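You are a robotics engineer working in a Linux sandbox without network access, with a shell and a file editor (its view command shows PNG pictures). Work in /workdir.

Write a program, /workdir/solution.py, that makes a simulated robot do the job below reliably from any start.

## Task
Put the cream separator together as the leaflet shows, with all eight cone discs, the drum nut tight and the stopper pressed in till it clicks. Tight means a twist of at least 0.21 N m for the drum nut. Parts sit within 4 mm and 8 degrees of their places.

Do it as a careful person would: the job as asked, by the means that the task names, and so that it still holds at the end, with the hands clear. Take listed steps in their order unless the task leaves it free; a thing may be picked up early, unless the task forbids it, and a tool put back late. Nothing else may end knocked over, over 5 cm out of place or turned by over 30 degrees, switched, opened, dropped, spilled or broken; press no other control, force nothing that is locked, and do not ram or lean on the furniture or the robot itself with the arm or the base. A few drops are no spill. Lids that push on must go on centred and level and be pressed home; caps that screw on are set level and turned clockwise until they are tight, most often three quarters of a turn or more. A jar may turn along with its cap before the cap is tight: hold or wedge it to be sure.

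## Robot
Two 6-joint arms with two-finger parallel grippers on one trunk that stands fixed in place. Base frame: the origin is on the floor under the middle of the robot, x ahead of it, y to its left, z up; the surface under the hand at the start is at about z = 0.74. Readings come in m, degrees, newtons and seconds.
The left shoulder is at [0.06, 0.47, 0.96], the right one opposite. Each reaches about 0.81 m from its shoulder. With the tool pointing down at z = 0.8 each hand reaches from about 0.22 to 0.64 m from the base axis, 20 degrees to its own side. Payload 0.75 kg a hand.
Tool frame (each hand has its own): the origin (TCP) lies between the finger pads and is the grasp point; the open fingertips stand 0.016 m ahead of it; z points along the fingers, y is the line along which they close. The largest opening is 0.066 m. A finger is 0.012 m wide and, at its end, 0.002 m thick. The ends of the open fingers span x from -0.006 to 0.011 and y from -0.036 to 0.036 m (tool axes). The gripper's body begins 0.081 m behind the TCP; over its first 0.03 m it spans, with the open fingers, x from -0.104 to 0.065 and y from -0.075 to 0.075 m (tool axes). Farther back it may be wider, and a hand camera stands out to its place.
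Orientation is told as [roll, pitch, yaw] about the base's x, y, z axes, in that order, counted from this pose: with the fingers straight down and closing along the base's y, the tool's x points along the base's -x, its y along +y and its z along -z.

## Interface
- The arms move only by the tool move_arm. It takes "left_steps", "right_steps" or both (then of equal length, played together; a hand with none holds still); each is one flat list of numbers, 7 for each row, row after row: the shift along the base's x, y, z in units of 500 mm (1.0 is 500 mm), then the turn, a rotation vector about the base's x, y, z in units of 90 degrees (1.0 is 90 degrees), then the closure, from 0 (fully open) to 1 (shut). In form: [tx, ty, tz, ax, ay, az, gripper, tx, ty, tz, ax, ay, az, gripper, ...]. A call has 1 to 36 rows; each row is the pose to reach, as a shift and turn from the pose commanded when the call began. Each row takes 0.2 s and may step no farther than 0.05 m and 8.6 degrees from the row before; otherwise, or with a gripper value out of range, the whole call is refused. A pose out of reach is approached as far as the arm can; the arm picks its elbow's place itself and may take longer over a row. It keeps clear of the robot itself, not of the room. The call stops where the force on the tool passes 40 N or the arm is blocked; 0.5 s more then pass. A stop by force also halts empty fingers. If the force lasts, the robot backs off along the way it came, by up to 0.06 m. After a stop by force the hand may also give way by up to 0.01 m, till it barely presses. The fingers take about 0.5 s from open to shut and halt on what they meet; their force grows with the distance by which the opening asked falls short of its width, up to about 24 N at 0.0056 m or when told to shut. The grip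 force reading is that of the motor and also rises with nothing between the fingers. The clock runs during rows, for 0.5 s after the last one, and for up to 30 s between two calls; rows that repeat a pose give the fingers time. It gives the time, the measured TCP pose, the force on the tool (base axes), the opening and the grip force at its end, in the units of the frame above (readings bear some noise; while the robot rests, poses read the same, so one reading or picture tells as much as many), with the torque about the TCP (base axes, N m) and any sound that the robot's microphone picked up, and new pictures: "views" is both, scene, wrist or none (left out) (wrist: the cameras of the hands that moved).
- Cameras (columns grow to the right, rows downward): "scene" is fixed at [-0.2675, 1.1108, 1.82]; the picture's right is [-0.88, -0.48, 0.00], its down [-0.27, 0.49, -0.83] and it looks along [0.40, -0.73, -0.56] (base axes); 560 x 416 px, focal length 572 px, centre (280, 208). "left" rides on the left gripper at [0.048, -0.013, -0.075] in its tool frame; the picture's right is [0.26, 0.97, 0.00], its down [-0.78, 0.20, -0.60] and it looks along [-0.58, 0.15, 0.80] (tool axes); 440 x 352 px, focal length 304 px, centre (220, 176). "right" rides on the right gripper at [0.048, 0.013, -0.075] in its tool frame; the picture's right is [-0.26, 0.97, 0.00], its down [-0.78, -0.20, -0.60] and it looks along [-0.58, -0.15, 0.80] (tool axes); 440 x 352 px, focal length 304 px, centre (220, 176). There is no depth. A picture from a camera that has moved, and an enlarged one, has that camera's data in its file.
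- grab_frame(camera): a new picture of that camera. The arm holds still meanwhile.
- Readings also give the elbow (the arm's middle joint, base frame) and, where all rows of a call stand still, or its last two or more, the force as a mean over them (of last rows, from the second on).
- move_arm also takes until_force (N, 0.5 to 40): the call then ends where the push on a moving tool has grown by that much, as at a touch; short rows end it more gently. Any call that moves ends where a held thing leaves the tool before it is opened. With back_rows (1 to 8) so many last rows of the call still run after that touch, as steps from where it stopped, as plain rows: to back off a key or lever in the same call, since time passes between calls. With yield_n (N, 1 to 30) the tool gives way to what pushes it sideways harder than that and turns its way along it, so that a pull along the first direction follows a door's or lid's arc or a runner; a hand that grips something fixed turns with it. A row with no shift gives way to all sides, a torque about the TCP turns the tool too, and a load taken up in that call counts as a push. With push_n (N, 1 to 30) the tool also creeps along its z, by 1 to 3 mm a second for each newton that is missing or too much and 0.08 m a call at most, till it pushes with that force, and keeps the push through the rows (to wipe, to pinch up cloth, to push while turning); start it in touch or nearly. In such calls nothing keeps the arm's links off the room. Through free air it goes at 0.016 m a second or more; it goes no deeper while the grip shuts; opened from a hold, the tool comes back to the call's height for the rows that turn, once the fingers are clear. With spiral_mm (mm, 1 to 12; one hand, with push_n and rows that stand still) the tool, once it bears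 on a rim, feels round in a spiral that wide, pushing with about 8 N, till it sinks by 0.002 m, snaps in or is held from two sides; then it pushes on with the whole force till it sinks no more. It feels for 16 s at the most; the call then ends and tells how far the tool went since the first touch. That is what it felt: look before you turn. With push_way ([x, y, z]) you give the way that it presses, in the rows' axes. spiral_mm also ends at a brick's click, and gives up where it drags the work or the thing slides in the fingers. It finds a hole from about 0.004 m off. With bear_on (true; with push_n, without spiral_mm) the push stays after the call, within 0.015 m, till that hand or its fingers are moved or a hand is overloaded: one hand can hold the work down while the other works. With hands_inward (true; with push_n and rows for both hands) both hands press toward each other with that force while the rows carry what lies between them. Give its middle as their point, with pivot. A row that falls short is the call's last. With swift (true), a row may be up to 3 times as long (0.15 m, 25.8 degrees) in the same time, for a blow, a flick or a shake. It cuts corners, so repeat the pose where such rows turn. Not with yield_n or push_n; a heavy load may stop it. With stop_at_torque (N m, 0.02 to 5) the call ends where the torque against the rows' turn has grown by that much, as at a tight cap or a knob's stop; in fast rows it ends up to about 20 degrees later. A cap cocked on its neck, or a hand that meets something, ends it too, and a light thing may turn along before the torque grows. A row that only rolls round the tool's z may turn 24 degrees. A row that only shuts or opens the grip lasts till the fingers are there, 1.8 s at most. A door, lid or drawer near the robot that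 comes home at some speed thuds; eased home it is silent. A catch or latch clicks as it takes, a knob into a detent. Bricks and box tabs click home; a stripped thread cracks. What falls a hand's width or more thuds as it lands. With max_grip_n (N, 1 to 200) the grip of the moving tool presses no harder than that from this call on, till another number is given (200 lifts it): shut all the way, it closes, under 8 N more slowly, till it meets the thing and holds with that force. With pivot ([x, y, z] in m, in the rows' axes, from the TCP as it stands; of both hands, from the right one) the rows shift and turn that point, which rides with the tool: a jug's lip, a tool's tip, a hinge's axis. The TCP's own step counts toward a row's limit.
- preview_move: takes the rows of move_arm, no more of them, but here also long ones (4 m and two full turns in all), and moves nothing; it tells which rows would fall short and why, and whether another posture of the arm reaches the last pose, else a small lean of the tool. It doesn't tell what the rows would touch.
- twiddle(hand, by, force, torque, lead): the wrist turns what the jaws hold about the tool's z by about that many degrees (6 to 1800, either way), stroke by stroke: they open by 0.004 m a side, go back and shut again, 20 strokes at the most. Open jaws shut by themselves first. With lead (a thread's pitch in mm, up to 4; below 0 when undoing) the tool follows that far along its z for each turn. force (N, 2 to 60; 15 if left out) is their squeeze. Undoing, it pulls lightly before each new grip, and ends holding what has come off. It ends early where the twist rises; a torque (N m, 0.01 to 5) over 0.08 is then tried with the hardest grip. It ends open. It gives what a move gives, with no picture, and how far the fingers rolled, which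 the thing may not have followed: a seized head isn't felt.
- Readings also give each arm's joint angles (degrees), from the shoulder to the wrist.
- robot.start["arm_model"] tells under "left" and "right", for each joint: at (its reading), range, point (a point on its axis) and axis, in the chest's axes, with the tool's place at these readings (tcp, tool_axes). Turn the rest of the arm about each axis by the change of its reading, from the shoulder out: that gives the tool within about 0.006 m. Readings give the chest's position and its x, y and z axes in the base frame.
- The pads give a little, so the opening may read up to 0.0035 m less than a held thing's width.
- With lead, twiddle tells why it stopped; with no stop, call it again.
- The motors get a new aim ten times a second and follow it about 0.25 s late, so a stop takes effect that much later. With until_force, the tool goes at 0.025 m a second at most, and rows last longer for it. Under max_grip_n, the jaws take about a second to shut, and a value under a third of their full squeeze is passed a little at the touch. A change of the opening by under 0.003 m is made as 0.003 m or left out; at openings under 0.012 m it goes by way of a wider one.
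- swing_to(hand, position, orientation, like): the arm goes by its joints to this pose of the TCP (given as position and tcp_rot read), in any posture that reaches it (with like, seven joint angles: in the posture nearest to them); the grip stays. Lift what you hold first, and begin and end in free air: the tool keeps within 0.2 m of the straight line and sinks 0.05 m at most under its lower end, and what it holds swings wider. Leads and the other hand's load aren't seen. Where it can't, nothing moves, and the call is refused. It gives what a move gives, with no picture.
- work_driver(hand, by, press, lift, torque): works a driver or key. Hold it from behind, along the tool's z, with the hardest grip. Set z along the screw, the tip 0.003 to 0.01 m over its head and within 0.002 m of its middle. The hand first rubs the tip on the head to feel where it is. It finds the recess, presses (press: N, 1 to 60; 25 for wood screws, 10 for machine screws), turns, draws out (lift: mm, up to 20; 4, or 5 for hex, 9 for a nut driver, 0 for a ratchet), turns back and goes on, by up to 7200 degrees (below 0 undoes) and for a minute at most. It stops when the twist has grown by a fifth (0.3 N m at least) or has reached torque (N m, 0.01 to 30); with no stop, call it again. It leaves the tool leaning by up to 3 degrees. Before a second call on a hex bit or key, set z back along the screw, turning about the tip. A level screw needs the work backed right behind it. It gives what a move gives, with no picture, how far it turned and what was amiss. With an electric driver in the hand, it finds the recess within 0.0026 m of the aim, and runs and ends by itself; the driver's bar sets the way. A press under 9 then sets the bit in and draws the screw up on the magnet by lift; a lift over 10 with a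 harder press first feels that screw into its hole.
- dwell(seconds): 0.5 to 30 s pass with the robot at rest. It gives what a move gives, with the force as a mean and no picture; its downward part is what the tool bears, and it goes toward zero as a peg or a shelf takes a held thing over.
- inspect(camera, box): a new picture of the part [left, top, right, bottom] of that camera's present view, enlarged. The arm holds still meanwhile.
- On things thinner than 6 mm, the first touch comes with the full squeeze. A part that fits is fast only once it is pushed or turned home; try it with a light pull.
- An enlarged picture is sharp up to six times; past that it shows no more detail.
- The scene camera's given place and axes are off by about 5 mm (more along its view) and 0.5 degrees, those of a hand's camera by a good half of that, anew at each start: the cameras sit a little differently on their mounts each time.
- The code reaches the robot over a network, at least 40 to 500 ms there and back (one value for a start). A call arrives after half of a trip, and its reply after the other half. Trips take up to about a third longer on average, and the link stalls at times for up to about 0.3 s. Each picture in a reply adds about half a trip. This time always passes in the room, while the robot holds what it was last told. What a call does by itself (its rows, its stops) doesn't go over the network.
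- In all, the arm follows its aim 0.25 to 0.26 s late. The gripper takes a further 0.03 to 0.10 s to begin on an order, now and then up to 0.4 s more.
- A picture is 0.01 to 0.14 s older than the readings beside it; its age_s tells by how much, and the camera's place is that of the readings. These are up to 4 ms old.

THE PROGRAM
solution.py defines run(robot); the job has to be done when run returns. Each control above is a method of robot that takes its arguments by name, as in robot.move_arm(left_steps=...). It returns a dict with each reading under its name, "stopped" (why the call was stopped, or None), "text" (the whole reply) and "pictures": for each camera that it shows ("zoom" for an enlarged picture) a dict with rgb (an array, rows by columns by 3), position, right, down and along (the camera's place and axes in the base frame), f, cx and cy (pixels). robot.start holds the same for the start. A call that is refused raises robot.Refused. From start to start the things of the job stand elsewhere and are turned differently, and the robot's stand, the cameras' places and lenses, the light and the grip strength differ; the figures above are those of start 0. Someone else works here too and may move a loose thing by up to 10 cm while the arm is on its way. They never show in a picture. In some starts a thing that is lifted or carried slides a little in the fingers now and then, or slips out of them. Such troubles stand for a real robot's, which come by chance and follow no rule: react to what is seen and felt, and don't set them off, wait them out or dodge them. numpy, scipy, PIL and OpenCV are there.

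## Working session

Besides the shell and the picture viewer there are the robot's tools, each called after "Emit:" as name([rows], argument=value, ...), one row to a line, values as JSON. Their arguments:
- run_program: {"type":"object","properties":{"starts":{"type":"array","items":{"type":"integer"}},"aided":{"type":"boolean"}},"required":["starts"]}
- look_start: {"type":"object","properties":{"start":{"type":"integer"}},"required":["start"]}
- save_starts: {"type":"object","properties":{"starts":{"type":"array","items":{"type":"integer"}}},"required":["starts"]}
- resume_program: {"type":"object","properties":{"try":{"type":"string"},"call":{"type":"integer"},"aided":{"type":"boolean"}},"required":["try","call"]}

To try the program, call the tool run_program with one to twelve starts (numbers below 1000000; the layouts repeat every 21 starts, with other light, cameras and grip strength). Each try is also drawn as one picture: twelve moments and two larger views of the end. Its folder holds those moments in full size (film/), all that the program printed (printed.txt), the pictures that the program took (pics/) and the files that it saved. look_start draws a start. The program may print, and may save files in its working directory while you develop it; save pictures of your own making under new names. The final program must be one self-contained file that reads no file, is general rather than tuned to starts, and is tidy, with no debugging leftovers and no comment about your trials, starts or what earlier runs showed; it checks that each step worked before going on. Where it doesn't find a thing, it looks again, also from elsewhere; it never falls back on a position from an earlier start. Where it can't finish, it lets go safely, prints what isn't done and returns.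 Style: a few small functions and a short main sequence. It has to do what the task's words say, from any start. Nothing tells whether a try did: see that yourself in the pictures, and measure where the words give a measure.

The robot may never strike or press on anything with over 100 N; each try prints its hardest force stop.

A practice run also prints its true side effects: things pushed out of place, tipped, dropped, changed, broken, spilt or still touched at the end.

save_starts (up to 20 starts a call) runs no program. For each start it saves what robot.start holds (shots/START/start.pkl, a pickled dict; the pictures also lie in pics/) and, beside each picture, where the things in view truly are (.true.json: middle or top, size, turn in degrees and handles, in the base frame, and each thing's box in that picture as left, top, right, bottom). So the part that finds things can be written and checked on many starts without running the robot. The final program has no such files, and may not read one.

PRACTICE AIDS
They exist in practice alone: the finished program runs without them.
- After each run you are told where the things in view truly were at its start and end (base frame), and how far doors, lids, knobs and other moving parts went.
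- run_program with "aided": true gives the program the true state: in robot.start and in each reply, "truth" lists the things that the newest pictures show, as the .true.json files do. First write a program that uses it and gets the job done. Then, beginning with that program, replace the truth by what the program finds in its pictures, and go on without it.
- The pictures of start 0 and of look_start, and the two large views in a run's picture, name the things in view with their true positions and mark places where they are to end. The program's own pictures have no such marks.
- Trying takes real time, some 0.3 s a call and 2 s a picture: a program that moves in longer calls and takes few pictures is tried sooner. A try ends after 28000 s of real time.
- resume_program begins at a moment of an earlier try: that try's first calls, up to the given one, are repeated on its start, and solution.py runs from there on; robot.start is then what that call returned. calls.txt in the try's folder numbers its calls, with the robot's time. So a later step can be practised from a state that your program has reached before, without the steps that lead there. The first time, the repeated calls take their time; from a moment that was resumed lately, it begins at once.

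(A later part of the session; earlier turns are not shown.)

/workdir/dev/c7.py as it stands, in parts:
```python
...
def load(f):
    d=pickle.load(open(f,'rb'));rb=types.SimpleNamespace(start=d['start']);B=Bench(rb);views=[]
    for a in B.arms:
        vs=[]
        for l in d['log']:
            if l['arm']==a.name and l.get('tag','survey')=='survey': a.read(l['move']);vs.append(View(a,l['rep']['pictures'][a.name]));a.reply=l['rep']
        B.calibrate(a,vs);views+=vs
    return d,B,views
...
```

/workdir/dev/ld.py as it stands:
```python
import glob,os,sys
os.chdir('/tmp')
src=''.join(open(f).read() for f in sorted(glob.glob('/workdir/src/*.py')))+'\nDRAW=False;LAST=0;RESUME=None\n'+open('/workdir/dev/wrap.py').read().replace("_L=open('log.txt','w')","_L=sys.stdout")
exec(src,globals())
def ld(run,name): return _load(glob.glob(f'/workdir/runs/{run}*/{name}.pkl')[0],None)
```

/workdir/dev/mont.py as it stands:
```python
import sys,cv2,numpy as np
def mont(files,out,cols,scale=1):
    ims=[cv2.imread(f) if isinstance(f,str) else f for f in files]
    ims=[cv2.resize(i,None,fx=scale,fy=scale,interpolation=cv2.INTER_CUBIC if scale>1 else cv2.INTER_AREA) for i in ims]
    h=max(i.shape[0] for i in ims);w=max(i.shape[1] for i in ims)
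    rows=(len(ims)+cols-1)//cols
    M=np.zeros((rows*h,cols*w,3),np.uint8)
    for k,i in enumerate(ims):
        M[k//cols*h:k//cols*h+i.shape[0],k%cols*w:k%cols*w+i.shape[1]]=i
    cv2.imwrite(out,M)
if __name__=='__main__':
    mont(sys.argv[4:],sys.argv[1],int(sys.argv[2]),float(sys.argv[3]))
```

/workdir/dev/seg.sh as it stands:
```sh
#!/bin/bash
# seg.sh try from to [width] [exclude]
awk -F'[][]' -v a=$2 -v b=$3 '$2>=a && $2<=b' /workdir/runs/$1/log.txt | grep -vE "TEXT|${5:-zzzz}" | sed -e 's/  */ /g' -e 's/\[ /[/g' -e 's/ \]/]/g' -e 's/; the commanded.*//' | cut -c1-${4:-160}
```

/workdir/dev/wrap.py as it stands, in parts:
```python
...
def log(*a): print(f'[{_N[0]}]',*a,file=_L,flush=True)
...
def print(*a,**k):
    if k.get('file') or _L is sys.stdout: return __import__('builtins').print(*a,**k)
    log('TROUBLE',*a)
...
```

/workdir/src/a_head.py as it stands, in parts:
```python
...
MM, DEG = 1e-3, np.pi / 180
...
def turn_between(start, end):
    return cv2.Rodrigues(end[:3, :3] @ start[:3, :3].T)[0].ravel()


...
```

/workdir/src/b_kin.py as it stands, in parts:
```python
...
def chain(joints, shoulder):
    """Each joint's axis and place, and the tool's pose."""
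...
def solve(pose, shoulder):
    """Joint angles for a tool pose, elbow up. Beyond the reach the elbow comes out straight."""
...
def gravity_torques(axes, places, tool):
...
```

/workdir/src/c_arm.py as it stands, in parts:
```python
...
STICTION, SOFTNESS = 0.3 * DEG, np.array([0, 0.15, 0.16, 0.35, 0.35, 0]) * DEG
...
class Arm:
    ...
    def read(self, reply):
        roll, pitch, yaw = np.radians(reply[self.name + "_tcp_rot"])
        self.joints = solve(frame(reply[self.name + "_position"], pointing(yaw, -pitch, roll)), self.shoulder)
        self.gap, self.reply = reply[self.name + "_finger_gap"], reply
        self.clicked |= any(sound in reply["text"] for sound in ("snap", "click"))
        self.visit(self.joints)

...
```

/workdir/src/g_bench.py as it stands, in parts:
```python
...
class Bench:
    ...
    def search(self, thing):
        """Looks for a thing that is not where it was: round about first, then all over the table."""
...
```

```bash
cd /workdir; python3 dev/mont.py /tmp/m.png 3 0.62 runs/051_start70/look_0{160,163,213,261}.jpg runs/051_start70/look_11{31,56}.jpg; dev/seg.sh 051_start70 1085 1165 190 | grep -vE "go right|truth" | cut -c1-160
```

```text
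[1085] settle [0.8 1.9 0.3] -> [-0.6 -0.1 -1.] rot [-0.5 -0. -0.2] calls 2 F [-4.3, -5.4, 2.7]
[1086] look r free sup 0.59/492 ch [0. 0.1 0. -0.1 0.4 0.1] drum nut rel [-9.8 198.6 -0.1] lean [-0.9 -1.3] | 
[1091] settle [-0.5 -0.2 -1.1] -> [-3.8 1. -1.4] rot [-0.5 0.6 0.3] calls 5 F [-11.3, -9.3, 3.1]
[1092] grip 0.0 -> 30.6 33.0 moved [1.1 0.4 0.3]
[1094] look r held sup 0.72/419 ch [-0.6 0. 0.1 -1.1 -0.7 0.1] drum nut rel [-11.5 197.3 19.2] lean [0.4 -1.8] | 
[1096] look r held sup 0.65/423 ch [0.3 -0.1 -0.5 1.1 0.5 -0.1] drum nut rel [25.4 1.6 242.6] lean [-1.3 3.4] | hous:0.43/245/1 base:0.49/130/0
[1097] straight to z 231.2 err [-0.2 -0.2 0.3] F [11.8, 6.0, 0.1] gap 29.8 foot 212.4
[1098] look r held sup 0.69/415 ch [-0.1 0.1 0.4 -0.2 -0.2 0.] drum nut rel [-0. -0.8 212.2] lean [0.6 -0.] | 
[1104] settle [-0.8 -0.3 1.8] -> [-0.5 -0. 0.] rot [0.5 0.1 0.1] calls 6 F [2.3, 1.6, -3.5]
[1104] settle [-0.5 -0. 0.] -> [-0.5 -0. 0.] rot [0.5 0.1 0.1] calls 0 F [2.3, 1.6, -3.5]
[1105] straight to z 221.5 err [-0.6 -1. 2.6] F [-0.2, 0.3, 4.4] gap 29.8 foot 204.5
[1107] look r held sup 0.58/419 ch [-0.2 -0.1 0.1 -0. -1.3 -0.] drum nut rel [0.6 -0.8 204.9] lean [-1.2 -1.4] | hous:0.46/232/1 base:0.42/103/1
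[1108] twist az -24 got -23 foot 205.3 F [-8.9, -3.4, -4.6] M [0.51, -0.28, 0.12]
[1110] grip 39.8 -> 39.8 0.1 moved [0.4 -4.5 1.7]
[1112] grip 66.0 -> 65.8 0.0 moved [0.1 0.7 0.7]
[1113] grip 66.0 -> 65.8 0.1 moved [0.2 0. 0.1]
[1115] look r free sup 0.37/493 ch [7.1 -4.1 -0.1 0.1 -0. -0.1] drum nut rel [2.8 -6.1 215.9] lean [-0. -0.1] | peg:0.41/151/1 peg:0.26/161/1 peg:0.33/138/0 peg
[1116] straight to z 247.8 err [1.4 0.3 -1.3] F [-9.3, -5.4, -2.6] gap 46.7 
[1117] settle [1.6 0.3 -1.2] -> [-0.1 -0.1 -0.9] rot [-0.5 -0.1 -0.3] calls 1 F [-9.9, -4.8, -2.9]
[1118] straight to z 236.1 err [-0.1 1.1 0.] F [0.7, 0.4, 3.3] gap 46.7 
[1118] settle [-0.1 1. 0.1] -> [-0.1 1. 0.1] rot [-0.3 0.1 0.4] calls 0 F [0.7, 0.4, 3.3]
[1119] look r free sup 0.32/506 ch [1.1 -0.1 -0.6 0. 0.1 -0.1] drum nut rel [3.9 -6.2 215.2] lean [0.1 -0.1] | base:0.48/267/1 peg:0.39/156/1 peg:0.49/115/0 peg
[1124] settle [-1. 0.8 0.9] -> [0.9 1.2 0.3] rot [0.5 0.2 0.3] calls 5 F [-6.0, -1.9, 0.5]
[1125] grip 0.0 -> 0.0 25.8 moved [0.6 -1.3 -1.]
[1125] TROUBLE the fingers missed the drum nut
[1127] grip 10.0 -> 9.9 0.1 moved [0.2 0.1 -0.1]
[1129] grip 66.0 -> 65.9 0.1 moved [0.4 0.2 2.2]
[1131] look r free sup 0.61/314 ch [-0.5 1.1 6.2 3. 0.9 0.1] drum nut rel [0.2 0.6 203.7] lean [0.9 -3.] | base:0.50/412/0 peg:0.31/143/1 peg:0.47/101/0 peg:0.2
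[1131] MOVED False drum nut rel [0.2 0.6 203.7] lean [0.9 -3.] yaw -0 aside 1.2 over 7.1
[1131] MOVE drum nut [0.471, -0.251, 0.944] right cost 0.7 tilt 0 side 1 az 60 60 to drum base [0.471, -0.252]
[1132] grip 66.0 -> 65.9 0.0 moved [0.3 -0.2 0.8]
[1134] look r free sup 0.58/457 ch [0.3 -0.6 0.2 -0.2 -0. 0.] drum nut rel [0.4 0.1 203.9] lean [0.9 -2.7] | hous:0.47/420/3
[1135] straight to z 235.9 err [-0.5 2. -0.4] F [0.5, 1.1, 3.8] gap 47.0 
[1137] settle [-0.6 2. -0.4] -> [0.7 0.4 0.9] rot [0.1 0.4 -0.1] calls 2 F [-10.2, -4.4, -1.9]
[1138] straight to z 224.2 err [1.9 -1.6 -0.1] F [2.4, 2.5, 2.1] gap 47.0 
[1140] settle [2. -1.6 -0.1] -> [-0.1 0.1 -0.6] rot [-0.1 0.1 -0.4] calls 2 F [-6.1, -3.4, -3.6]
[1141] look r free sup 0.59/485 ch [-0.3 -0.4 0.1 -0.6 -0.1 -0.6] drum nut rel [0.2 -0.3 204.] lean [0.8 -2.2] | hous:0.46/396/2 base:0.47/210/1
[1141] settle [0.4 0.3 -0.3] -> [0.4 0.3 -0.3] rot [0.4 0.1 -0.4] calls 0 F [-7.6, -3.6, -3.8]
[1142] grip 0.0 -> 30.4 32.2 moved [-0. 0.2 -0.]
[1143] straight to z 225.5 err [-1. -0.5 -1.6] F [-11.0, -6.5, -1.0] gap 30.2 foot 204.1
[1144] look r held sup 0.64/383 ch [-0.1 -0.1 0.1 1.2 -0.2 -0.] drum nut rel [-0.3 -0.7 204.1] lean [-0.9 0.3] | hous:0.50/385/4 base:0.44/197/3
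[1145] settle [-1. -0.2 -5.9] -> [-0.3 -0.1 -0.3] rot [-0.8 -0.5 0.2] calls 1 F [-11.5, -6.4, -6.8]
[1145] settle [-0.3 -0.1 0.] -> [-0.3 -0.1 0.] rot [-0.8 -0.5 0.2] calls 0 F [-11.5, -6.4, -6.8]
[1146] straight to z 222.0 err [-0.1 0.1 2.3] F [1.4, -0.2, 3.1] gap 29.9 foot 204.3
[1148] look r held sup 0.57/418 ch [-0.1 -0. 0.2 0.3 0.3 0.] drum nut rel [0.9 -0.7 204.3] lean [-0.5 0.8] | base:0.44/204/1
[1149] twist az -12 got -12 foot 207.3 F [-10.6, -5.8, -8.5] M [0.37, -0.15, 0.11]
[1151] grip 39.8 -> 39.8 0.0 moved [0.7 -1.7 2.2]
[1153] grip 66.0 -> 65.8 0.1 moved [0.2 0. 0.1]
[1154] grip 66.0 -> 65.8 0.0 moved [0.1 0. 0.1]
[1156] look r free BAD sup 0.15/493 ch [0. 0. 0. 0. 0. 0.] drum nut rel [-4. 0. 219.8] lean [0. 0.] | hood:0.46/348/3 peg:0.42/152/0 peg:0.31/163/1 peg:0.33/139
[1156] TROUBLE the drum nut is not where it was
[1159] grip 66.0 -> 65.8 0.1 moved [0.5 0.2 0.3]
[1161] look r free sup 0.61/306 ch [-0.4 0.8 5.4 1.8 0.3 -0.] drum nut rel [0.3 0.4 202.9] lean [0.3 -1.8] | peg:0.31/143/1 peg:0.25/152/0 peg:0.33/127/0 peg:0.
[1161] MOVED False drum nut rel [0.3 0.4 202.9] lean [0.3 -1.8] yaw -0 aside 0.9 over 5.9
[1161] MOVE drum nut [0.471, -0.251, 0.943] right cost 0.6 tilt 0 side 1 az 60 60 to drum base [0.471, -0.252]
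[1162] grip 66.0 -> 65.8 0.0 moved [0.2 0. 0.2]
[1164] look r free sup 0.64/443 ch [0.4 -0.3 -0.2 -1.5 1.1 0.2] drum nut rel [0.7 0. 202.7] lean [1.4 -0.3] | hous:0.46/469/1 base:0.49/252/1
[1165] straight to z 234.6 err [-0.1 1.8 9.2] F [-9.1, -3.2, -2.1] gap 46.7 
```

View /tmp/m.png

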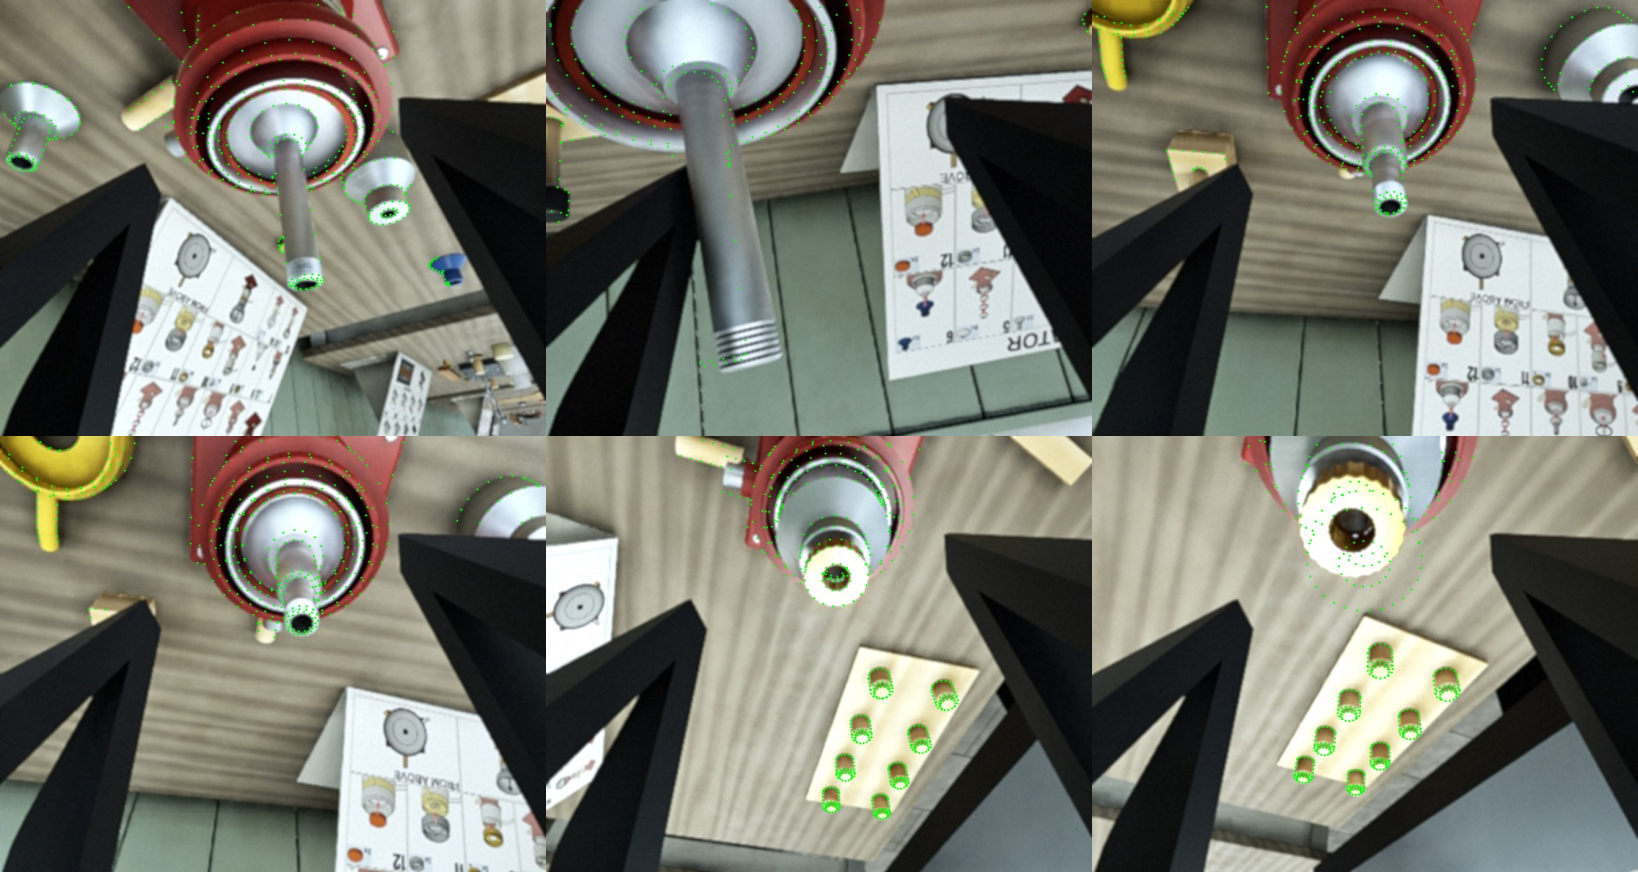

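```bash
cd /workdir; sed -n '1,3p;1096,1114p' runs/051_start70/calls.txt | cut -c1-260; cat > /tmp/t5.py <<'E'
exec(open('/workdir/dev/ld.py').read())
S=pickle.load(open('/workdir/runs/051_start70/sag.pkl','rb'));print(len(S))
sh=np.array([0.06,-0.47,0.96])
np.set_printoptions(precision=2)
rows=[]
for i,(n,aim,j,last,tot) in enumerate(S):
    if n!='right': continue
    p=chain(j,sh)[2][:3,3]
    rows.append((i,p,aim,j,tot))
k=[r for r in rows if 0.95<r[1][2]<1.01 and abs(r[1][0]-.47)<.04 and abs(r[1][1]+.25)<.04]
for i,p,aim,j,tot in k:
    lead=solve(aim,sh)-j+SOFTNESS*gravity_torques(*chain(j,sh))
    if i>int(sys.argv[1]) and i<int(sys.argv[2]): print(i,(p*1000).round(1),'aim-p',((aim[:3,3]-p)*1000).round(1),'lead',lead/DEG,'moved',(tot/DEG).round(1))
E
python3 /tmp/t5.py 560 720
```

```text
1 6.0 s move_arm
2 9.4 s move_arm
3 10.2 s move_arm
1096 1708.8 s move_arm
1097 1711.3 s move_arm
1098 1712.1 s move_arm
1099 1713.1 s move_arm
1100 1713.9 s move_arm
1101 1714.6 s move_arm
1102 1715.4 s move_arm
1103 1716.2 s move_arm
1104 1716.9 s move_arm
1105 1718.5 s move_arm
1106 1719.2 s move_arm
1107 1720.0 s move_arm
1108 1724.4 s move_arm
1109 1725.1 s move_arm
1110 1726.3 s move_arm
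1111 1727.6 s move_arm
1112 1728.8 s move_arm
1113 1730.2 s move_arm
1114 1738.2 s move_arm
1135
569 [ 494.4 -241.6  986.9] aim-p [-18.2  28.9  -9.2] lead [3.14 2.09 0.77 2.23 0.59 1.04] moved [-31.2 -22.1   3.7  10.1  15.2 -60.4]
570 [ 475.2 -251.6  965.6] aim-p [-20.2  31.7   0.3] lead [3.68 0.99 0.67 2.33 0.58 1.56] moved [ 0.9 -1.3  5.5 -1.5 -1.1  2.5]
571 [ 472.3 -248.5  964.1] aim-p [-19.   31.4   1.8] lead [3.53 0.97 0.45 2.49 0.56 1.32] moved [0.4 0.  0.  0.  0.  0.4]
572 [ 472.2 -248.6  964.1] aim-p [-17.4  31.2   3. ] lead [3.56 0.86 0.41 2.09 0.22 1.56] moved [ 0.  -0.1  0.  -0.2 -0.3  0.2]
573 [ 475.2 -248.8  952.6] aim-p [-18.5  29.5  -9.1] lead [3.19 2.07 0.85 2.79 0.16 0.44] moved [-0.3  0.8  1.3  0.5 -2.2 -1. ]
574 [ 473.9 -248.7  951.5] aim-p [-19.   29.1  -8.2] lead [3.23 2.12 0.57 2.63 0.72 0.64] moved [ 0.   0.   0.   0.2  0.3 -0.5]
589 [ 474.1 -247.4  982.1] aim-p [-16.9  32.5   7.2] lead [ 3.48  0.81 -0.24  2.47  0.69  0.95] moved [ 0.  -4.6 -8.8 -0.2 13.3  0.5]
590 [ 448.8 -270.8 1009.3] aim-p [-17.7  28.5   3.9] lead [ 3.53  1.08 -0.18  1.9   1.43  1.98] moved [ -0.5  -1.3  -3.7  -1.7  14.6 -12.3]
629 [ 501.6 -242.   988.2] aim-p [-17.9  28.9  -8.8] lead [ 2.79  0.29  3.69  2.96 -3.35  1.3 ] moved [-33.1 -37.7  33.9   2.6  -0.1 -21.7]
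630 [ 472.4 -253.6  960.6] aim-p [-20.2  32.8   2.6] lead [ 3.51 -0.82  3.1   3.11 -3.16  1.35] moved [ 1.  -4.4 11.  -0.1 -5.8  1.6]
631 [ 470.4 -250.5  961.3] aim-p [-19.   33.4   2.1] lead [ 3.49 -0.7   3.06  3.11 -3.58  0.96] moved [ 0.4  0.   0.   0.  -0.4  0.1]
632 [ 471.5 -249.1  961.8] aim-p [-18.7  32.7   2. ] lead [ 3.35 -0.64  2.99  3.23 -3.48  0.23] moved [ 0.   0.   0.  -0.  -0.5 -0.4]
633 [ 472.9 -249.8  953.1] aim-p [-18.2  30.   -9.8] lead [ 2.94  0.74  3.1   3.52 -3.39  0.27] moved [-0.2  1.   0.9  0.1 -1.3 -0.2]
634 [ 471.1 -250.8  951.1] aim-p [-17.8  30.6  -8.1] lead [ 2.94  0.51  3.15  3.64 -3.62  0.14] moved [ 0.   0.   0.   0.1  0.2 -0.2]
635 [ 471.5 -250.6  951. ] aim-p [-17.3  31.4  -7.8] lead [ 2.91  0.47  3.18  3.83 -3.92  0.09] moved [ 0.   0.   0.   0.1 -0.4  0. ]
653 [ 474.4 -248.2  982.8] aim-p [-18.1  33.5   5.5] lead [ 3.33 -1.04  2.99  3.27 -3.69  0.57] moved [ 0.  -4.1 -8.4  0.7 12.4 -1.7]
698 [ 470.7 -249.4  990.6] aim-p [-20.4  30.6   1.1] lead [ 5.11  2.96 -2.15 -1.15  4.2   3.94] moved [ 0.3 -4.4 13.4  3.5 -4.8 -0. ]
699 [ 468.7 -247.2  989.8] aim-p [-20.1  30.5   2.1] lead [ 5.15  2.94 -2.28 -1.34  4.24  4.59] moved [ 0.  -0.1  0.   0.8 -0.1  0.5]
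700 [ 469.7 -249.2  980. ] aim-p [-19.8  32.2 -10.5] lead [ 5.37  4.5  -2.22 -1.51  4.13  4.65] moved [ 0.3  0.2  2.1 -0.7 -2.3  1. ]
701 [ 468.1 -247.9  978.1] aim-p [-19.5  32.9  -8.6] lead [ 5.39  4.48 -2.59 -1.41  4.32  4.35] moved [0.3 0.  0.  0.  0.  0. ]
702 [ 469.6 -246.8  977.5] aim-p [-20.2  33.1  -8.2] lead [ 5.38  4.41 -2.63 -1.22  4.47  3.86] moved [ 0.1  0.   0.   0.  -0.2 -0.3]
703 [ 469.4 -247.9  965.7] aim-p [-18.6  29.6  -9.9] lead [ 4.89  4.68 -2.73 -1.09  4.72  4.64] moved [-0.1  0.6  1.3  0.3 -1.3  0.6]
704 [ 467.3 -248.1  962.1] aim-p [-17.1  30.5  -6.6] lead [ 4.9   4.32 -2.8  -1.17  4.3   4.  ] moved [ 0.   0.   0.   0.3  0.  -0.6]
705 [ 469.1 -247.1  965.7] aim-p [-17.9  30.5   2.9] lead [ 4.95  3.04 -2.67 -1.2   4.32  4.5 ] moved [ 0.  -0.4  0.   0.  -0.4  0.4]
706 [ 470.1 -248.1  955.4] aim-p [-19.1  31.5  -8.3] lead [ 5.19  4.42 -2.63 -1.27  4.48  4.55] moved [ 0.2  0.8  1.2 -0.4 -1.3  0.9]
707 [ 468.  -248.2  954.1] aim-p [-19.2  32.   -7.5] lead [ 5.25  4.42 -2.79 -1.24  4.58  3.91] moved [ 0.   0.   0.   0.5  0.2 -0.4]
708 [ 468.1 -247.9  953.2] aim-p [-18.5  32.8  -6.8] lead [ 5.22  4.42 -2.97 -1.11  4.48  3.92] moved [ 0.   0.   0.   0.1 -0.3  0. ]
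719 [ 468.7 -247.7  978.9] aim-p [-17.8  32.9   6. ] lead [ 5.12  2.91 -3.05 -1.13  4.26  3.72] moved [ 0.  -2.2 -5.8  0.6  7.5 -2.9]
```

```bash
cd /workdir; cat > /tmp/t6.py <<'E'
exec(open('/workdir/dev/ld.py').read())
np.set_printoptions(precision=2)
for f in sorted(glob.glob('/workdir/runs/05[01]*/sag.pkl')):
    S=pickle.load(open(f,'rb'))
    for name in ('right','left'):
        sh=np.array([0.06,-0.47 if name=='right' else .47,0.96])
        L=np.array([solve(aim,sh)-j+SOFTNESS*gravity_torques(*chain(j,sh)) for n,aim,j,last,tot in S if n==name])/DEG
        print(f.split('/')[-2],name[0],len(L),'med',np.median(L,0),'p98',np.percentile(abs(L),98,axis=0),'max',abs(L).max(0))
E
python3 /tmp/t6.py; for f in runs/05[01]*; do python3 - $f <<'E'
import sys,re,numpy as np
E={'go':[],'straight':[]}
for l in open(sys.argv[1]+'/log.txt'):
    m=re.search(r'^\[(\d+)\] +(go|straight).*err \[([^\]]*)\]',l)
    if m: E[m[2]].append((np.linalg.norm(np.array(m[3].split(),float)),int(m[1])))
print(sys.argv[1],*[(k,[(round(a),b) for a,b in sorted(v)[::-1][:4]]) for k,v in E.items()])
E
done
```

```text
050_start63 r 647 med [0.05 0.27 0.23 0.08 0.27 0.18] p98 [0.45 1.32 1.58 0.65 1.46 1.88] max [0.62 1.95 2.56 1.24 1.94 2.62]
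050_start63 l 61 med [ 0.17  0.37  0.16 -0.19  0.17 -0.01] p98 [0.52 1.14 0.72 0.72 0.73 1.09] max [0.63 1.17 0.8  0.89 0.95 1.19]
050_start64 r 668 med [0.03 0.35 0.33 0.11 0.02 0.11] p98 [0.58 1.43 1.72 0.75 1.15 1.85] max [0.85 2.12 3.28 1.02 1.8  2.33]
050_start64 l 51 med [ 0.09  0.37  0.13 -0.27  0.19  0.33] p98 [0.59 1.1  1.12 0.75 0.75 1.09] max [0.59 1.23 1.63 0.85 1.13 1.28]
050_start66 r 782 med [-0.25  0.45 -0.37  0.27  0.52  0.16] p98 [0.73 1.59 3.38 1.08 2.86 1.75] max [1.07 2.27 4.53 1.47 3.27 2.66]
050_start66 l 235 med [-0.19  0.53  0.3   0.01 -0.21 -0.02] p98 [0.55 1.5  1.11 0.96 0.77 0.92] max [0.69 2.06 1.17 1.35 1.14 1.54]
050_start67 r 736 med [ 0.12  0.35 -0.05  0.19  0.35  0.01] p98 [0.99 1.47 2.18 0.86 1.44 2.27] max [1.22 2.43 2.79 1.61 1.67 2.86]
050_start67 l 92 med [ 0.12  0.53  0.2  -0.12 -0.13  0.18] p98 [0.63 1.17 0.88 0.51 0.65 0.7 ] max [0.83 1.28 0.9  0.64 0.87 0.77]
051_start68 r 732 med [-0.1   0.45 -0.25  0.24  0.28  0.04] p98 [0.52 1.51 3.1  0.98 2.51 1.11] max [0.75 2.26 5.83 1.38 3.97 1.66]
051_start68 l 121 med [-0.16  0.43  0.29 -0.13 -0.14  0.13] p98 [0.59 1.14 1.18 0.84 0.92 1.03] max [0.69 1.75 1.36 1.06 1.15 1.27]
051_start70 r 1020 med [ 3.36  1.72  0.47  1.75 -0.1   1.32] p98 [ 6.71 18.05 33.33  5.66 15.52 11.37] max [ 8.32 19.67 37.18  7.58 17.41 14.39]
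051_start70 l 115 med [ 0.09  0.46  0.14 -0.18  0.17  0.19] p98 [0.5  1.21 1.18 0.59 0.83 0.84] max [0.92 1.28 1.33 0.73 0.95 1.17]
051_start71 r 622 med [ 0.    0.43 -0.08  0.19  0.49 -0.08] p98 [0.6  1.65 3.27 1.35 1.79 2.29] max [0.89 2.05 4.21 1.9  2.28 3.88]
051_start71 l 111 med [ 0.13  0.58  0.11 -0.29  0.1   0.21] p98 [0.53 1.23 1.13 1.19 0.82 1.12] max [0.6  1.27 1.18 1.44 1.06 1.49]
051_start72 r 667 med [ 0.11  0.39 -0.11  0.17  0.34  0.03] p98 [0.71 1.74 3.84 1.5  3.18 2.19] max [1.13 2.69 5.21 2.03 3.69 3.86]
051_start72 l 114 med [-0.06  0.44  0.23 -0.15 -0.04  0.13] p98 [0.44 1.16 0.9  0.54 0.7  0.8 ] max [0.49 1.48 1.72 0.74 0.83 0.83]
051_start74 r 628 med [ 0.08  0.3   0.3   0.23  0.01 -0.01] p98 [0.89 1.25 1.28 0.83 0.96 1.12] max [1.43 2.06 2.35 1.04 1.4  2.01]
051_start74 l 11 med [-0.09  0.07 -0.34 -0.21  0.32  0.02] p98 [0.61 0.66 0.73 0.36 0.59 0.63] max [0.63 0.66 0.75 0.38 0.61 0.64]
051_start76 r 760 med [ 0.03  0.53 -0.13 -0.04  0.24  0.2 ] p98 [0.54 1.53 2.9  0.62 2.21 2.68] max [0.8  3.38 5.9  0.83 3.1  3.39]
051_start76 l 11 med [ 0.22 -0.45 -0.01 -0.24  0.32  0.1 ] p98 [0.84 1.32 1.88 0.58 1.14 0.82] max [0.86 1.38 1.95 0.59 1.23 0.85]
runs/050_start63 ('go', [(9, 868), (7, 829), (6, 950), (6, 1074)]) ('straight', [(7, 229), (7, 870), (6, 171), (6, 174)])
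runs/050_start64 ('go', [(12, 1249), (11, 45), (9, 969), (9, 1257)]) ('straight', [(12, 658), (12, 670), (12, 71), (9, 173)])
runs/050_start66 ('go', [(9, 1397), (8, 813), (7, 43), (7, 1158)]) ('straight', [(13, 580), (12, 552), (11, 534), (11, 594)])
runs/050_start67 ('go', [(10, 1016), (9, 1059), (9, 1206), (8, 643)]) ('straight', [(12, 74), (12, 780), (9, 1108), (8, 1167)])
runs/051_start68 ('go', [(17, 1057), (13, 1085), (9, 195), (8, 942)]) ('straight', [(11, 72), (10, 89), (9, 267), (8, 95)])
runs/051_start70 ('go', [(79, 659), (52, 541), (51, 701), (50, 773)]) ('straight', [(39, 167), (33, 165), (33, 168), (19, 1469)])
runs/051_start71 ('go', [(13, 859), (13, 784), (9, 872), (7, 835)]) ('straight', [(12, 214), (12, 204), (12, 396), (9, 211)])
runs/051_start72 ('go', [(12, 958), (11, 949), (10, 920), (10, 1019)]) ('straight', [(11, 900), (7, 897), (5, 326), (5, 574)])
runs/051_start74 ('go', [(7, 769), (7, 24), (7, 12), (6, 854)]) ('straight', [(11, 485), (11, 70), (7, 792), (6, 482)])
runs/051_start76 ('go', [(8, 24), (7, 45), (7, 1018), (7, 26)]) ('straight', [(9, 106), (8, 437), (7, 535), (5, 318)])
```

```bash
cd /workdir; cat > /tmp/t6.py <<'E'
exec(open('/workdir/dev/ld.py').read())
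np.set_printoptions(precision=1)
for f in sys.argv[1:]:
    S=pickle.load(open(f'/workdir/runs/{f}/sag.pkl','rb'));sh=np.array([0.06,-0.47,0.96]);print(f)
    R=[(aim,j) for n,aim,j,last,tot in S if n=='right']
    for a in range(0,len(R),50):
        D=[];
        for aim,j in R[a:a+50]:
            c=chain(j-SOFTNESS*gravity_torques(*chain(j,sh)),sh)[2];D.append([*(aim[:3,3]-c[:3,3])/MM,*turn_between(c,aim)/DEG])
        print(a,np.median(D,0))
E
python3 /tmp/t6.py 051_start68 051_start72 051_start76
```

```text
051_start68
0 [-0.4  0.4 -1.6  0.1  0.3 -0. ]
50 [ 0.  -0.8 -5.1 -0.2  0.2  0.1]
100 [-1.2  0.  -5.7  0.1  0.8  0.1]
150 [-0.2 -0.4 -4.8 -0.2  0.6  0. ]
200 [-0.4 -1.  -6.7 -0.3  0.6  0.1]
250 [ 0.2 -0.2 -6.4 -0.   0.6  0.1]
300 [-0.5  0.2 -4.1 -0.1  0.5 -0.2]
350 [-1.1  0.5 -3.7  0.2  0.2 -0. ]
400 [-1.3  0.1 -4.6  0.1  0.4 -0. ]
450 [-1.4  0.6  4.1  0.2  0.2  0. ]
500 [-1.1 -0.1  6.1 -0.  -0.1 -0.3]
550 [ 0.2 -1.8  1.8  0.2  0.7 -0.6]
600 [ 1.  -0.6  7.1  0.2  0.3 -0.6]
650 [ 0.5  0.4  1.5  0.2  0.5 -0.4]
700 [ 1.3 -2.   9.4  0.5 -1.  -0.7]
051_start72
0 [-0.9 -0.7  0.1  0.2  0.3  0.1]
50 [-0.6 -0.1 -4.9 -0.3  0.5  0.3]
100 [-1.5 -1.  -6.  -0.4  0.6  0.1]
150 [-1.9  0.5 -6.6 -0.3  0.8  0.1]
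200 [-0.9 -0.7 -6.2 -0.5  0.3  0.2]
250 [-1.3  0.4 -5.9 -0.2  0.8  0.1]
300 [-1.   0.6 -6.1 -0.2  0.6  0.1]
350 [-1.4  0.9 -3.2 -0.   0.5  0.1]
400 [-2.   1.9  3.5  0.1  0.2  0.1]
450 [-2.2  2.9  7.   0.4 -0.1 -0. ]
500 [-0.4  0.9  7.  -0.5  0.8 -0.9]
550 [-0.4  1.5 12.1 -0.4 -0.1 -1.1]
600 [-1.   1.6 13.5  0.1 -0.  -0.8]
650 [-0.3  0.  12.7  1.   0.3 -0.4]
051_start76
0 [-0.8 -0.6 -3.7  0.1  0.5  0.1]
50 [-0.7 -0.3 -1.6 -0.2  0.6  0. ]
100 [-1.5 -0.2 -5.  -0.1  0.6  0.1]
150 [-1.6  0.8 -4.8 -0.4  0.6  0.1]
200 [-1.9  0.1 -5.3 -0.5  0.7  0.1]
250 [-2.1  0.7 -5.9 -0.2  0.8  0. ]
300 [-1.7  0.9 -5.6  0.   0.6  0.1]
350 [-0.4 -0.6 -4.4 -0.3  0.3 -0. ]
400 [-1.4  1.2 -5.  -0.1  0.3  0.2]
450 [ 0.5 -1.8 -3.3 -0.4  0.3 -0.2]
500 [-0.8  0.2  2.8 -0.  -0.1 -0. ]
550 [ 0.6  0.1  4.5  0.2  0.1 -1.8]
600 [ 1.1 -1.   1.4 -0.3  0.7 -2.2]
650 [ 1.   0.2  0.7 -0.   0.8 -2.2]
700 [ 1.  -1.4  7.3  0.4  0.3 -2.1]
750 [ 0.3 -0.2  7.5  0.3  0.3 -2.2]
```

```bash
cd /workdir; cat > solution.py <<'E'
import numpy as np
def run(robot):
    def p(tag,r): print(tag,np.round(np.array(r['right_position'])*1000,1),r['right_tcp_rot'],(r['stopped'] or '')[-60:], 'SHORT' if 'out of reach' in r['text'] else '')
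    row=lambda x=0,y=0,z=0,a=0:[x/500,y/500,z/500,0,0,a/90,0]
    p('start',robot.start)
    p('out',robot.move_arm(right_steps=sum([row(30*i,-20*i) for i in range(1,6)],[])))
    p('up',robot.move_arm(right_steps=row(z=10)+row(z=20)))
    for k in range(4):
        p('stop',robot.move_arm(right_steps=sum([row(a=-6*i*(-1)**k) for i in range(1,12)],[]),stop_at_torque=0.02))
        p('stay',robot.move_arm(right_steps=row()))
        p('up20',robot.move_arm(right_steps=row(z=10)+row(z=20)))
        p('dn20',robot.move_arm(right_steps=row(z=-10)+row(z=-20)))
    for k in range(2):
        p('far',robot.move_arm(right_steps=sum([row(25*i,15*i) for i in range(1,8)],[])))
        p('stay',robot.move_arm(right_steps=row()))
        p('back',robot.move_arm(right_steps=sum([row(-25*i,-15*i) for i in range(1,4)],[])))
E
```

```text
(no output)
```

Emit:
run_program(starts=[0], aided=true)

```text
start 0: the program ran to its end; ended at 44 s after 24 calls; force stops 0; side effects: none; picture: runs/052_start0/film.png
truly, at the start (base frame, m): drum base middle [0.257, -0.197, 0.787], turned -101.0 degrees; sealing ring middle [0.329, -0.301, 0.754], turned -83.0 degrees; disc carrier middle [0.436, -0.054, 0.769], turned -20.0 degrees; cone disc middle [0.239, 0.172, 0.771], turned -88.0 degrees; cone disc middle [0.243, 0.086, 0.771], turned -88.0 degrees; cone disc middle [0.246, 0.0, 0.771], turned -88.0 degrees; cone disc middle [0.25, -0.086, 0.771], turned -88.0 degrees; cone disc middle [0.325, 0.175, 0.771], turned -88.0 degrees; cone disc middle [0.329, 0.089, 0.771], turned -88.0 degrees; cone disc middle [0.332, 0.003, 0.771], turned -88.0 degrees; cone disc middle [0.336, -0.083, 0.771], turned -88.0 degrees; necked top disc middle [0.615, -0.008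, 0.759], turned -7.0 degrees; drum hood middle [0.486, 0.125, 0.777], turned -179.0 degrees; skim milk spout middle [0.352, -0.483, 0.779], turned 139.0 degrees; cream spout middle [0.707, -0.306, 0.756], turned 31.0 degrees; float chamber middle [0.38, -0.819, 0.76], turned -28.0 degrees
truly, at the end (base frame, m): drum base middle [0.257, -0.197, 0.787], turned -101.0 degrees; sealing ring middle [0.329, -0.301, 0.754], turned -83.0 degrees; disc carrier middle [0.436, -0.054, 0.769], turned -20.0 degrees; cone disc middle [0.239, 0.172, 0.771], turned -88.0 degrees; cone disc middle [0.243, 0.086, 0.771], turned -88.0 degrees; cone disc middle [0.246, 0.0, 0.771], turned -88.0 degrees; cone disc middle [0.25, -0.086, 0.771], turned -88.0 degrees; cone disc middle [0.325, 0.175, 0.771], turned -88.0 degrees; cone disc middle [0.329, 0.089, 0.771], turned -88.0 degrees; cone disc middle [0.332, 0.003, 0.771], turned -88.0 degrees; cone disc middle [0.336, -0.083, 0.771], turned -88.0 degrees; necked top disc middle [0.615, -0.008, 0.759], turned -7.0 degrees; drum hood middle [0.486, 0.125, 0.777], turned -179.0 degrees; skim milk spout middle [0.352, -0.483, 0.779], turned 139.0 degrees; cream spout middle [0.707, -0.306, 0.756], turned 31.0 degrees; float chamber middle [0.38, -0.819, 0.76], turned -28.0 degrees
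start [ 325.6 -136.2 1059. ] [-0.9, 0.7, 0.2]  
out [ 475.5 -236.5 1060.2] [-0.7, 1.3, -0.1]  
up [ 476.5 -236.1 1080.2] [-0.7, 1.2, 0.0]  
stop [ 477.9 -235.8 1076.7] [-1.4, -0.2, -65.4]  
stay [ 478.3 -235.5 1076.2] [-1.3, -0.2, -65.5]  
up20 [ 476.2 -236.6 1099.5] [-1.1, -0.2, -65.5]  
dn20 [ 478.6 -235.2 1071.4] [-1.8, -0.3, -65.5]  
stop [ 477.1 -235.6 1072.6] [-1.0, 1.8, -0.2]  
stay [ 477.1 -235.6 1072.8] [-1.0, 1.8, -0.1]  
up20 [ 476.4 -235.8 1098.6] [-0.7, 1.2, 0.0]  
dn20 [ 479.8 -234.1 1072.3] [-1.0, 1.8, 0.0]  
stop [ 477.9 -235.4 1072.1] [-2.1, -0.3, -65.6]  
stay [ 477.9 -235.4 1072.3] [-2.1, -0.3, -65.6]  
up20 [ 476.7 -236.  1098.7] [-1.3, -0.3, -65.6]  
dn20 [ 479.2 -234.9 1071.7] [-2.0, -0.3, -65.6]  
stop [ 477.4 -235.4 1072. ] [-1.0, 1.6, -0.3]  
stay [ 477.3 -235.4 1072.2] [-1.0, 1.7, -0.1]  
up20 [ 475.3 -236.6 1099.4] [-0.7, 1.0, 0.0]  
dn20 [ 478.4 -234.7 1071.9] [-1.0, 1.7, 0.0]  
far [ 505.  -219.8 1078.6] [-0.6, 1.0, 0.0]  SHORT
stay [ 505.1 -219.7 1078.7] [-0.6, 1.0, 0.0]  
back [ 431.8 -261.2 1075.4] [-0.8, 1.3, 0.1]  
far [ 506.2 -219.  1077. ] [-0.7, 1.0, 0.1]  SHORT
stay [ 506.2 -219.  1077.3] [-0.6, 1.0, 0.1]  
back [ 433.  -260.4 1075.5] [-0.8, 1.3, 0.3]
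```

```bash
cd /workdir; cat runs/052*/printed.txt
```

```text
start [ 325.6 -136.2 1059. ] [-0.9, 0.7, 0.2]  
out [ 475.5 -236.5 1060.2] [-0.7, 1.3, -0.1]  
up [ 476.5 -236.1 1080.2] [-0.7, 1.2, 0.0]  
stop [ 477.9 -235.8 1076.7] [-1.4, -0.2, -65.4]  
stay [ 478.3 -235.5 1076.2] [-1.3, -0.2, -65.5]  
up20 [ 476.2 -236.6 1099.5] [-1.1, -0.2, -65.5]  
dn20 [ 478.6 -235.2 1071.4] [-1.8, -0.3, -65.5]  
stop [ 477.1 -235.6 1072.6] [-1.0, 1.8, -0.2]  
stay [ 477.1 -235.6 1072.8] [-1.0, 1.8, -0.1]  
up20 [ 476.4 -235.8 1098.6] [-0.7, 1.2, 0.0]  
dn20 [ 479.8 -234.1 1072.3] [-1.0, 1.8, 0.0]  
stop [ 477.9 -235.4 1072.1] [-2.1, -0.3, -65.6]  
stay [ 477.9 -235.4 1072.3] [-2.1, -0.3, -65.6]  
up20 [ 476.7 -236.  1098.7] [-1.3, -0.3, -65.6]  
dn20 [ 479.2 -234.9 1071.7] [-2.0, -0.3, -65.6]  
stop [ 477.4 -235.4 1072. ] [-1.0, 1.6, -0.3]  
stay [ 477.3 -235.4 1072.2] [-1.0, 1.7, -0.1]  
up20 [ 475.3 -236.6 1099.4] [-0.7, 1.0, 0.0]  
dn20 [ 478.4 -234.7 1071.9] [-1.0, 1.7, 0.0]  
far [ 505.  -219.8 1078.6] [-0.6, 1.0, 0.0]  SHORT
stay [ 505.1 -219.7 1078.7] [-0.6, 1.0, 0.0]  
back [ 431.8 -261.2 1075.4] [-0.8, 1.3, 0.1]  
far [ 506.2 -219.  1077. ] [-0.7, 1.0, 0.1]  SHORT
stay [ 506.2 -219.  1077.3] [-0.6, 1.0, 0.1]  
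back [ 433.  -260.4 1075.5] [-0.8, 1.3, 0.3]  
```

```bash
cd /workdir; cat > solution.py <<'E'
import numpy as np
def run(robot):
    def p(tag,r): print(tag,np.round(np.array(r['right_position'])*1000,1),r['right_tcp_rot'],(r['stopped'] or '')[:150], 'SHORT' if 'out of reach' in r['text'] else '')
    row=lambda x=0,y=0,z=0,a=0:[x/500,y/500,z/500,0,0,a/90,0]
    p('out',robot.move_arm(right_steps=sum([row(30*i,-20*i) for i in range(1,5)],[])))
    for k in range(4):
        p('stop',robot.move_arm(right_steps=sum([row(y=8*i*(-1)**k) for i in range(1,6)],[]),until_force=0.5))
        p('stay',robot.move_arm(right_steps=row()))
        p('up20',robot.move_arm(right_steps=row(z=10)+row(z=20)))
        p('dn20',robot.move_arm(right_steps=row(z=-10)+row(z=-20)))
E
```

```text
(no output)
```

Emit:
run_program(starts=[0], aided=true)

```text
start 0: the program ran to its end; ended at 20 s after 17 calls; force stops 0; side effects: none; picture: runs/053_start0/film.png
truly, at the start (base frame, m): drum base middle [0.257, -0.197, 0.787], turned -101.0 degrees; sealing ring middle [0.329, -0.301, 0.754], turned -83.0 degrees; disc carrier middle [0.436, -0.054, 0.769], turned -20.0 degrees; cone disc middle [0.239, 0.172, 0.771], turned -88.0 degrees; cone disc middle [0.243, 0.086, 0.771], turned -88.0 degrees; cone disc middle [0.246, 0.0, 0.771], turned -88.0 degrees; cone disc middle [0.25, -0.086, 0.771], turned -88.0 degrees; cone disc middle [0.325, 0.175, 0.771], turned -88.0 degrees; cone disc middle [0.329, 0.089, 0.771], turned -88.0 degrees; cone disc middle [0.332, 0.003, 0.771], turned -88.0 degrees; cone disc middle [0.336, -0.083, 0.771], turned -88.0 degrees; necked top disc middle [0.615, -0.008, 0.759], turned -7.0 degrees; drum hood middle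 [0.486, 0.125, 0.777], turned -179.0 degrees; skim milk spout middle [0.352, -0.483, 0.779], turned 139.0 degrees; cream spout middle [0.707, -0.306, 0.756], turned 31.0 degrees; float chamber middle [0.38, -0.819, 0.76], turned -28.0 degrees
truly, at the end (base frame, m): drum base middle [0.257, -0.197, 0.787], turned -101.0 degrees; sealing ring middle [0.329, -0.301, 0.754], turned -83.0 degrees; disc carrier middle [0.436, -0.054, 0.769], turned -20.0 degrees; cone disc middle [0.239, 0.172, 0.771], turned -88.0 degrees; cone disc middle [0.243, 0.086, 0.771], turned -88.0 degrees; cone disc middle [0.246, 0.0, 0.771], turned -88.0 degrees; cone disc middle [0.25, -0.086, 0.771], turned -88.0 degrees; cone disc middle [0.325, 0.175, 0.771], turned -88.0 degrees; cone disc middle [0.329, 0.089, 0.771], turned -88.0 degrees; cone disc middle [0.332, 0.003, 0.771], turned -88.0 degrees; cone disc middle [0.336, -0.083, 0.771], turned -88.0 degrees; necked top disc middle [0.615, -0.008, 0.759], turned -7.0 degrees; drum hood middle [0.486, 0.125, 0.777], turned -179.0 degrees; skim milk spout middle [0.352, -0.483, 0.779], turned 139.0 degrees; cream spout middle [0.707, -0.306, 0.756], turned 31.0 degrees; float chamber middle [0.38, -0.819, 0.76], turned -28.0 degrees
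out [ 444.7 -216.7 1060.7] [-0.8, 1.2, -0.1]  
stop [ 447.  -212.9 1060. ] [-0.8, 1.2, 0.3] stopped in row 2 (right hand): the force on the tool changed by as much as was asked; the commanded pose now lies on the row's line, as far along as t 
stay [ 447.2 -212.8 1059.8] [-0.7, 1.2, 0.3]  
up20 [ 444.3 -215.2 1079.6] [-0.7, 1.2, 0.3]  
dn20 [ 447.3 -213.7 1055.2] [-1.0, 1.5, 0.3]  
stop [ 447.1 -215.8 1052.3] [-1.2, 1.8, 0.3] stopped in row 1 (right hand): the force on the tool changed by as much as was asked; the commanded pose now lies on the row's line, as far along as t 
stay [ 447.1 -215.7 1052.4] [-1.2, 1.8, 0.3]  
up20 [ 446.7 -216.  1074.9] [-0.9, 1.5, 0.3]  
dn20 [ 449.7 -213.7 1054.8] [-0.9, 1.4, 0.3]  
stop [ 448.4 -211.9 1054.6] [-1.0, 1.5, 0.3] stopped in row 2 (right hand): the force on the tool changed by as much as was asked; the commanded pose now lies on the row's line, as far along as t 
stay [ 448.4 -212.  1054.6] [-1.0, 1.5, 0.3]  
up20 [ 445.7 -213.9 1075.2] [-1.0, 1.5, 0.3]  
dn20 [ 448.6 -212.1 1052. ] [-1.1, 1.7, 0.3]  
stop [ 448.9 -213.5 1048.6] [-1.3, 1.9, 0.4] stopped in row 1 (right hand): the force on the tool changed by as much as was asked; the commanded pose now lies on the row's line, as far along as t 
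stay [ 448.6 -213.8 1050.4] [-1.3, 2.0, 0.3]  
up20 [ 447.3 -214.5 1075.4] [-1.0, 1.4, 0.3]  
dn20 [ 450.2 -212.6 1052.9] [-1.1, 1.6, 0.3]
```

```bash
cd /workdir; cat runs/053*/printed.txt
```

```text
out [ 444.7 -216.7 1060.7] [-0.8, 1.2, -0.1]  
stop [ 447.  -212.9 1060. ] [-0.8, 1.2, 0.3] stopped in row 2 (right hand): the force on the tool changed by as much as was asked; the commanded pose now lies on the row's line, as far along as t 
stay [ 447.2 -212.8 1059.8] [-0.7, 1.2, 0.3]  
up20 [ 444.3 -215.2 1079.6] [-0.7, 1.2, 0.3]  
dn20 [ 447.3 -213.7 1055.2] [-1.0, 1.5, 0.3]  
stop [ 447.1 -215.8 1052.3] [-1.2, 1.8, 0.3] stopped in row 1 (right hand): the force on the tool changed by as much as was asked; the commanded pose now lies on the row's line, as far along as t 
stay [ 447.1 -215.7 1052.4] [-1.2, 1.8, 0.3]  
up20 [ 446.7 -216.  1074.9] [-0.9, 1.5, 0.3]  
dn20 [ 449.7 -213.7 1054.8] [-0.9, 1.4, 0.3]  
stop [ 448.4 -211.9 1054.6] [-1.0, 1.5, 0.3] stopped in row 2 (right hand): the force on the tool changed by as much as was asked; the commanded pose now lies on the row's line, as far along as t 
stay [ 448.4 -212.  1054.6] [-1.0, 1.5, 0.3]  
up20 [ 445.7 -213.9 1075.2] [-1.0, 1.5, 0.3]  
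dn20 [ 448.6 -212.1 1052. ] [-1.1, 1.7, 0.3]  
stop [ 448.9 -213.5 1048.6] [-1.3, 1.9, 0.4] stopped in row 1 (right hand): the force on the tool changed by as much as was asked; the commanded pose now lies on the row's line, as far along as t 
stay [ 448.6 -213.8 1050.4] [-1.3, 2.0, 0.3]  
up20 [ 447.3 -214.5 1075.4] [-1.0, 1.4, 0.3]  
dn20 [ 450.2 -212.6 1052.9] [-1.1, 1.6, 0.3]  
```

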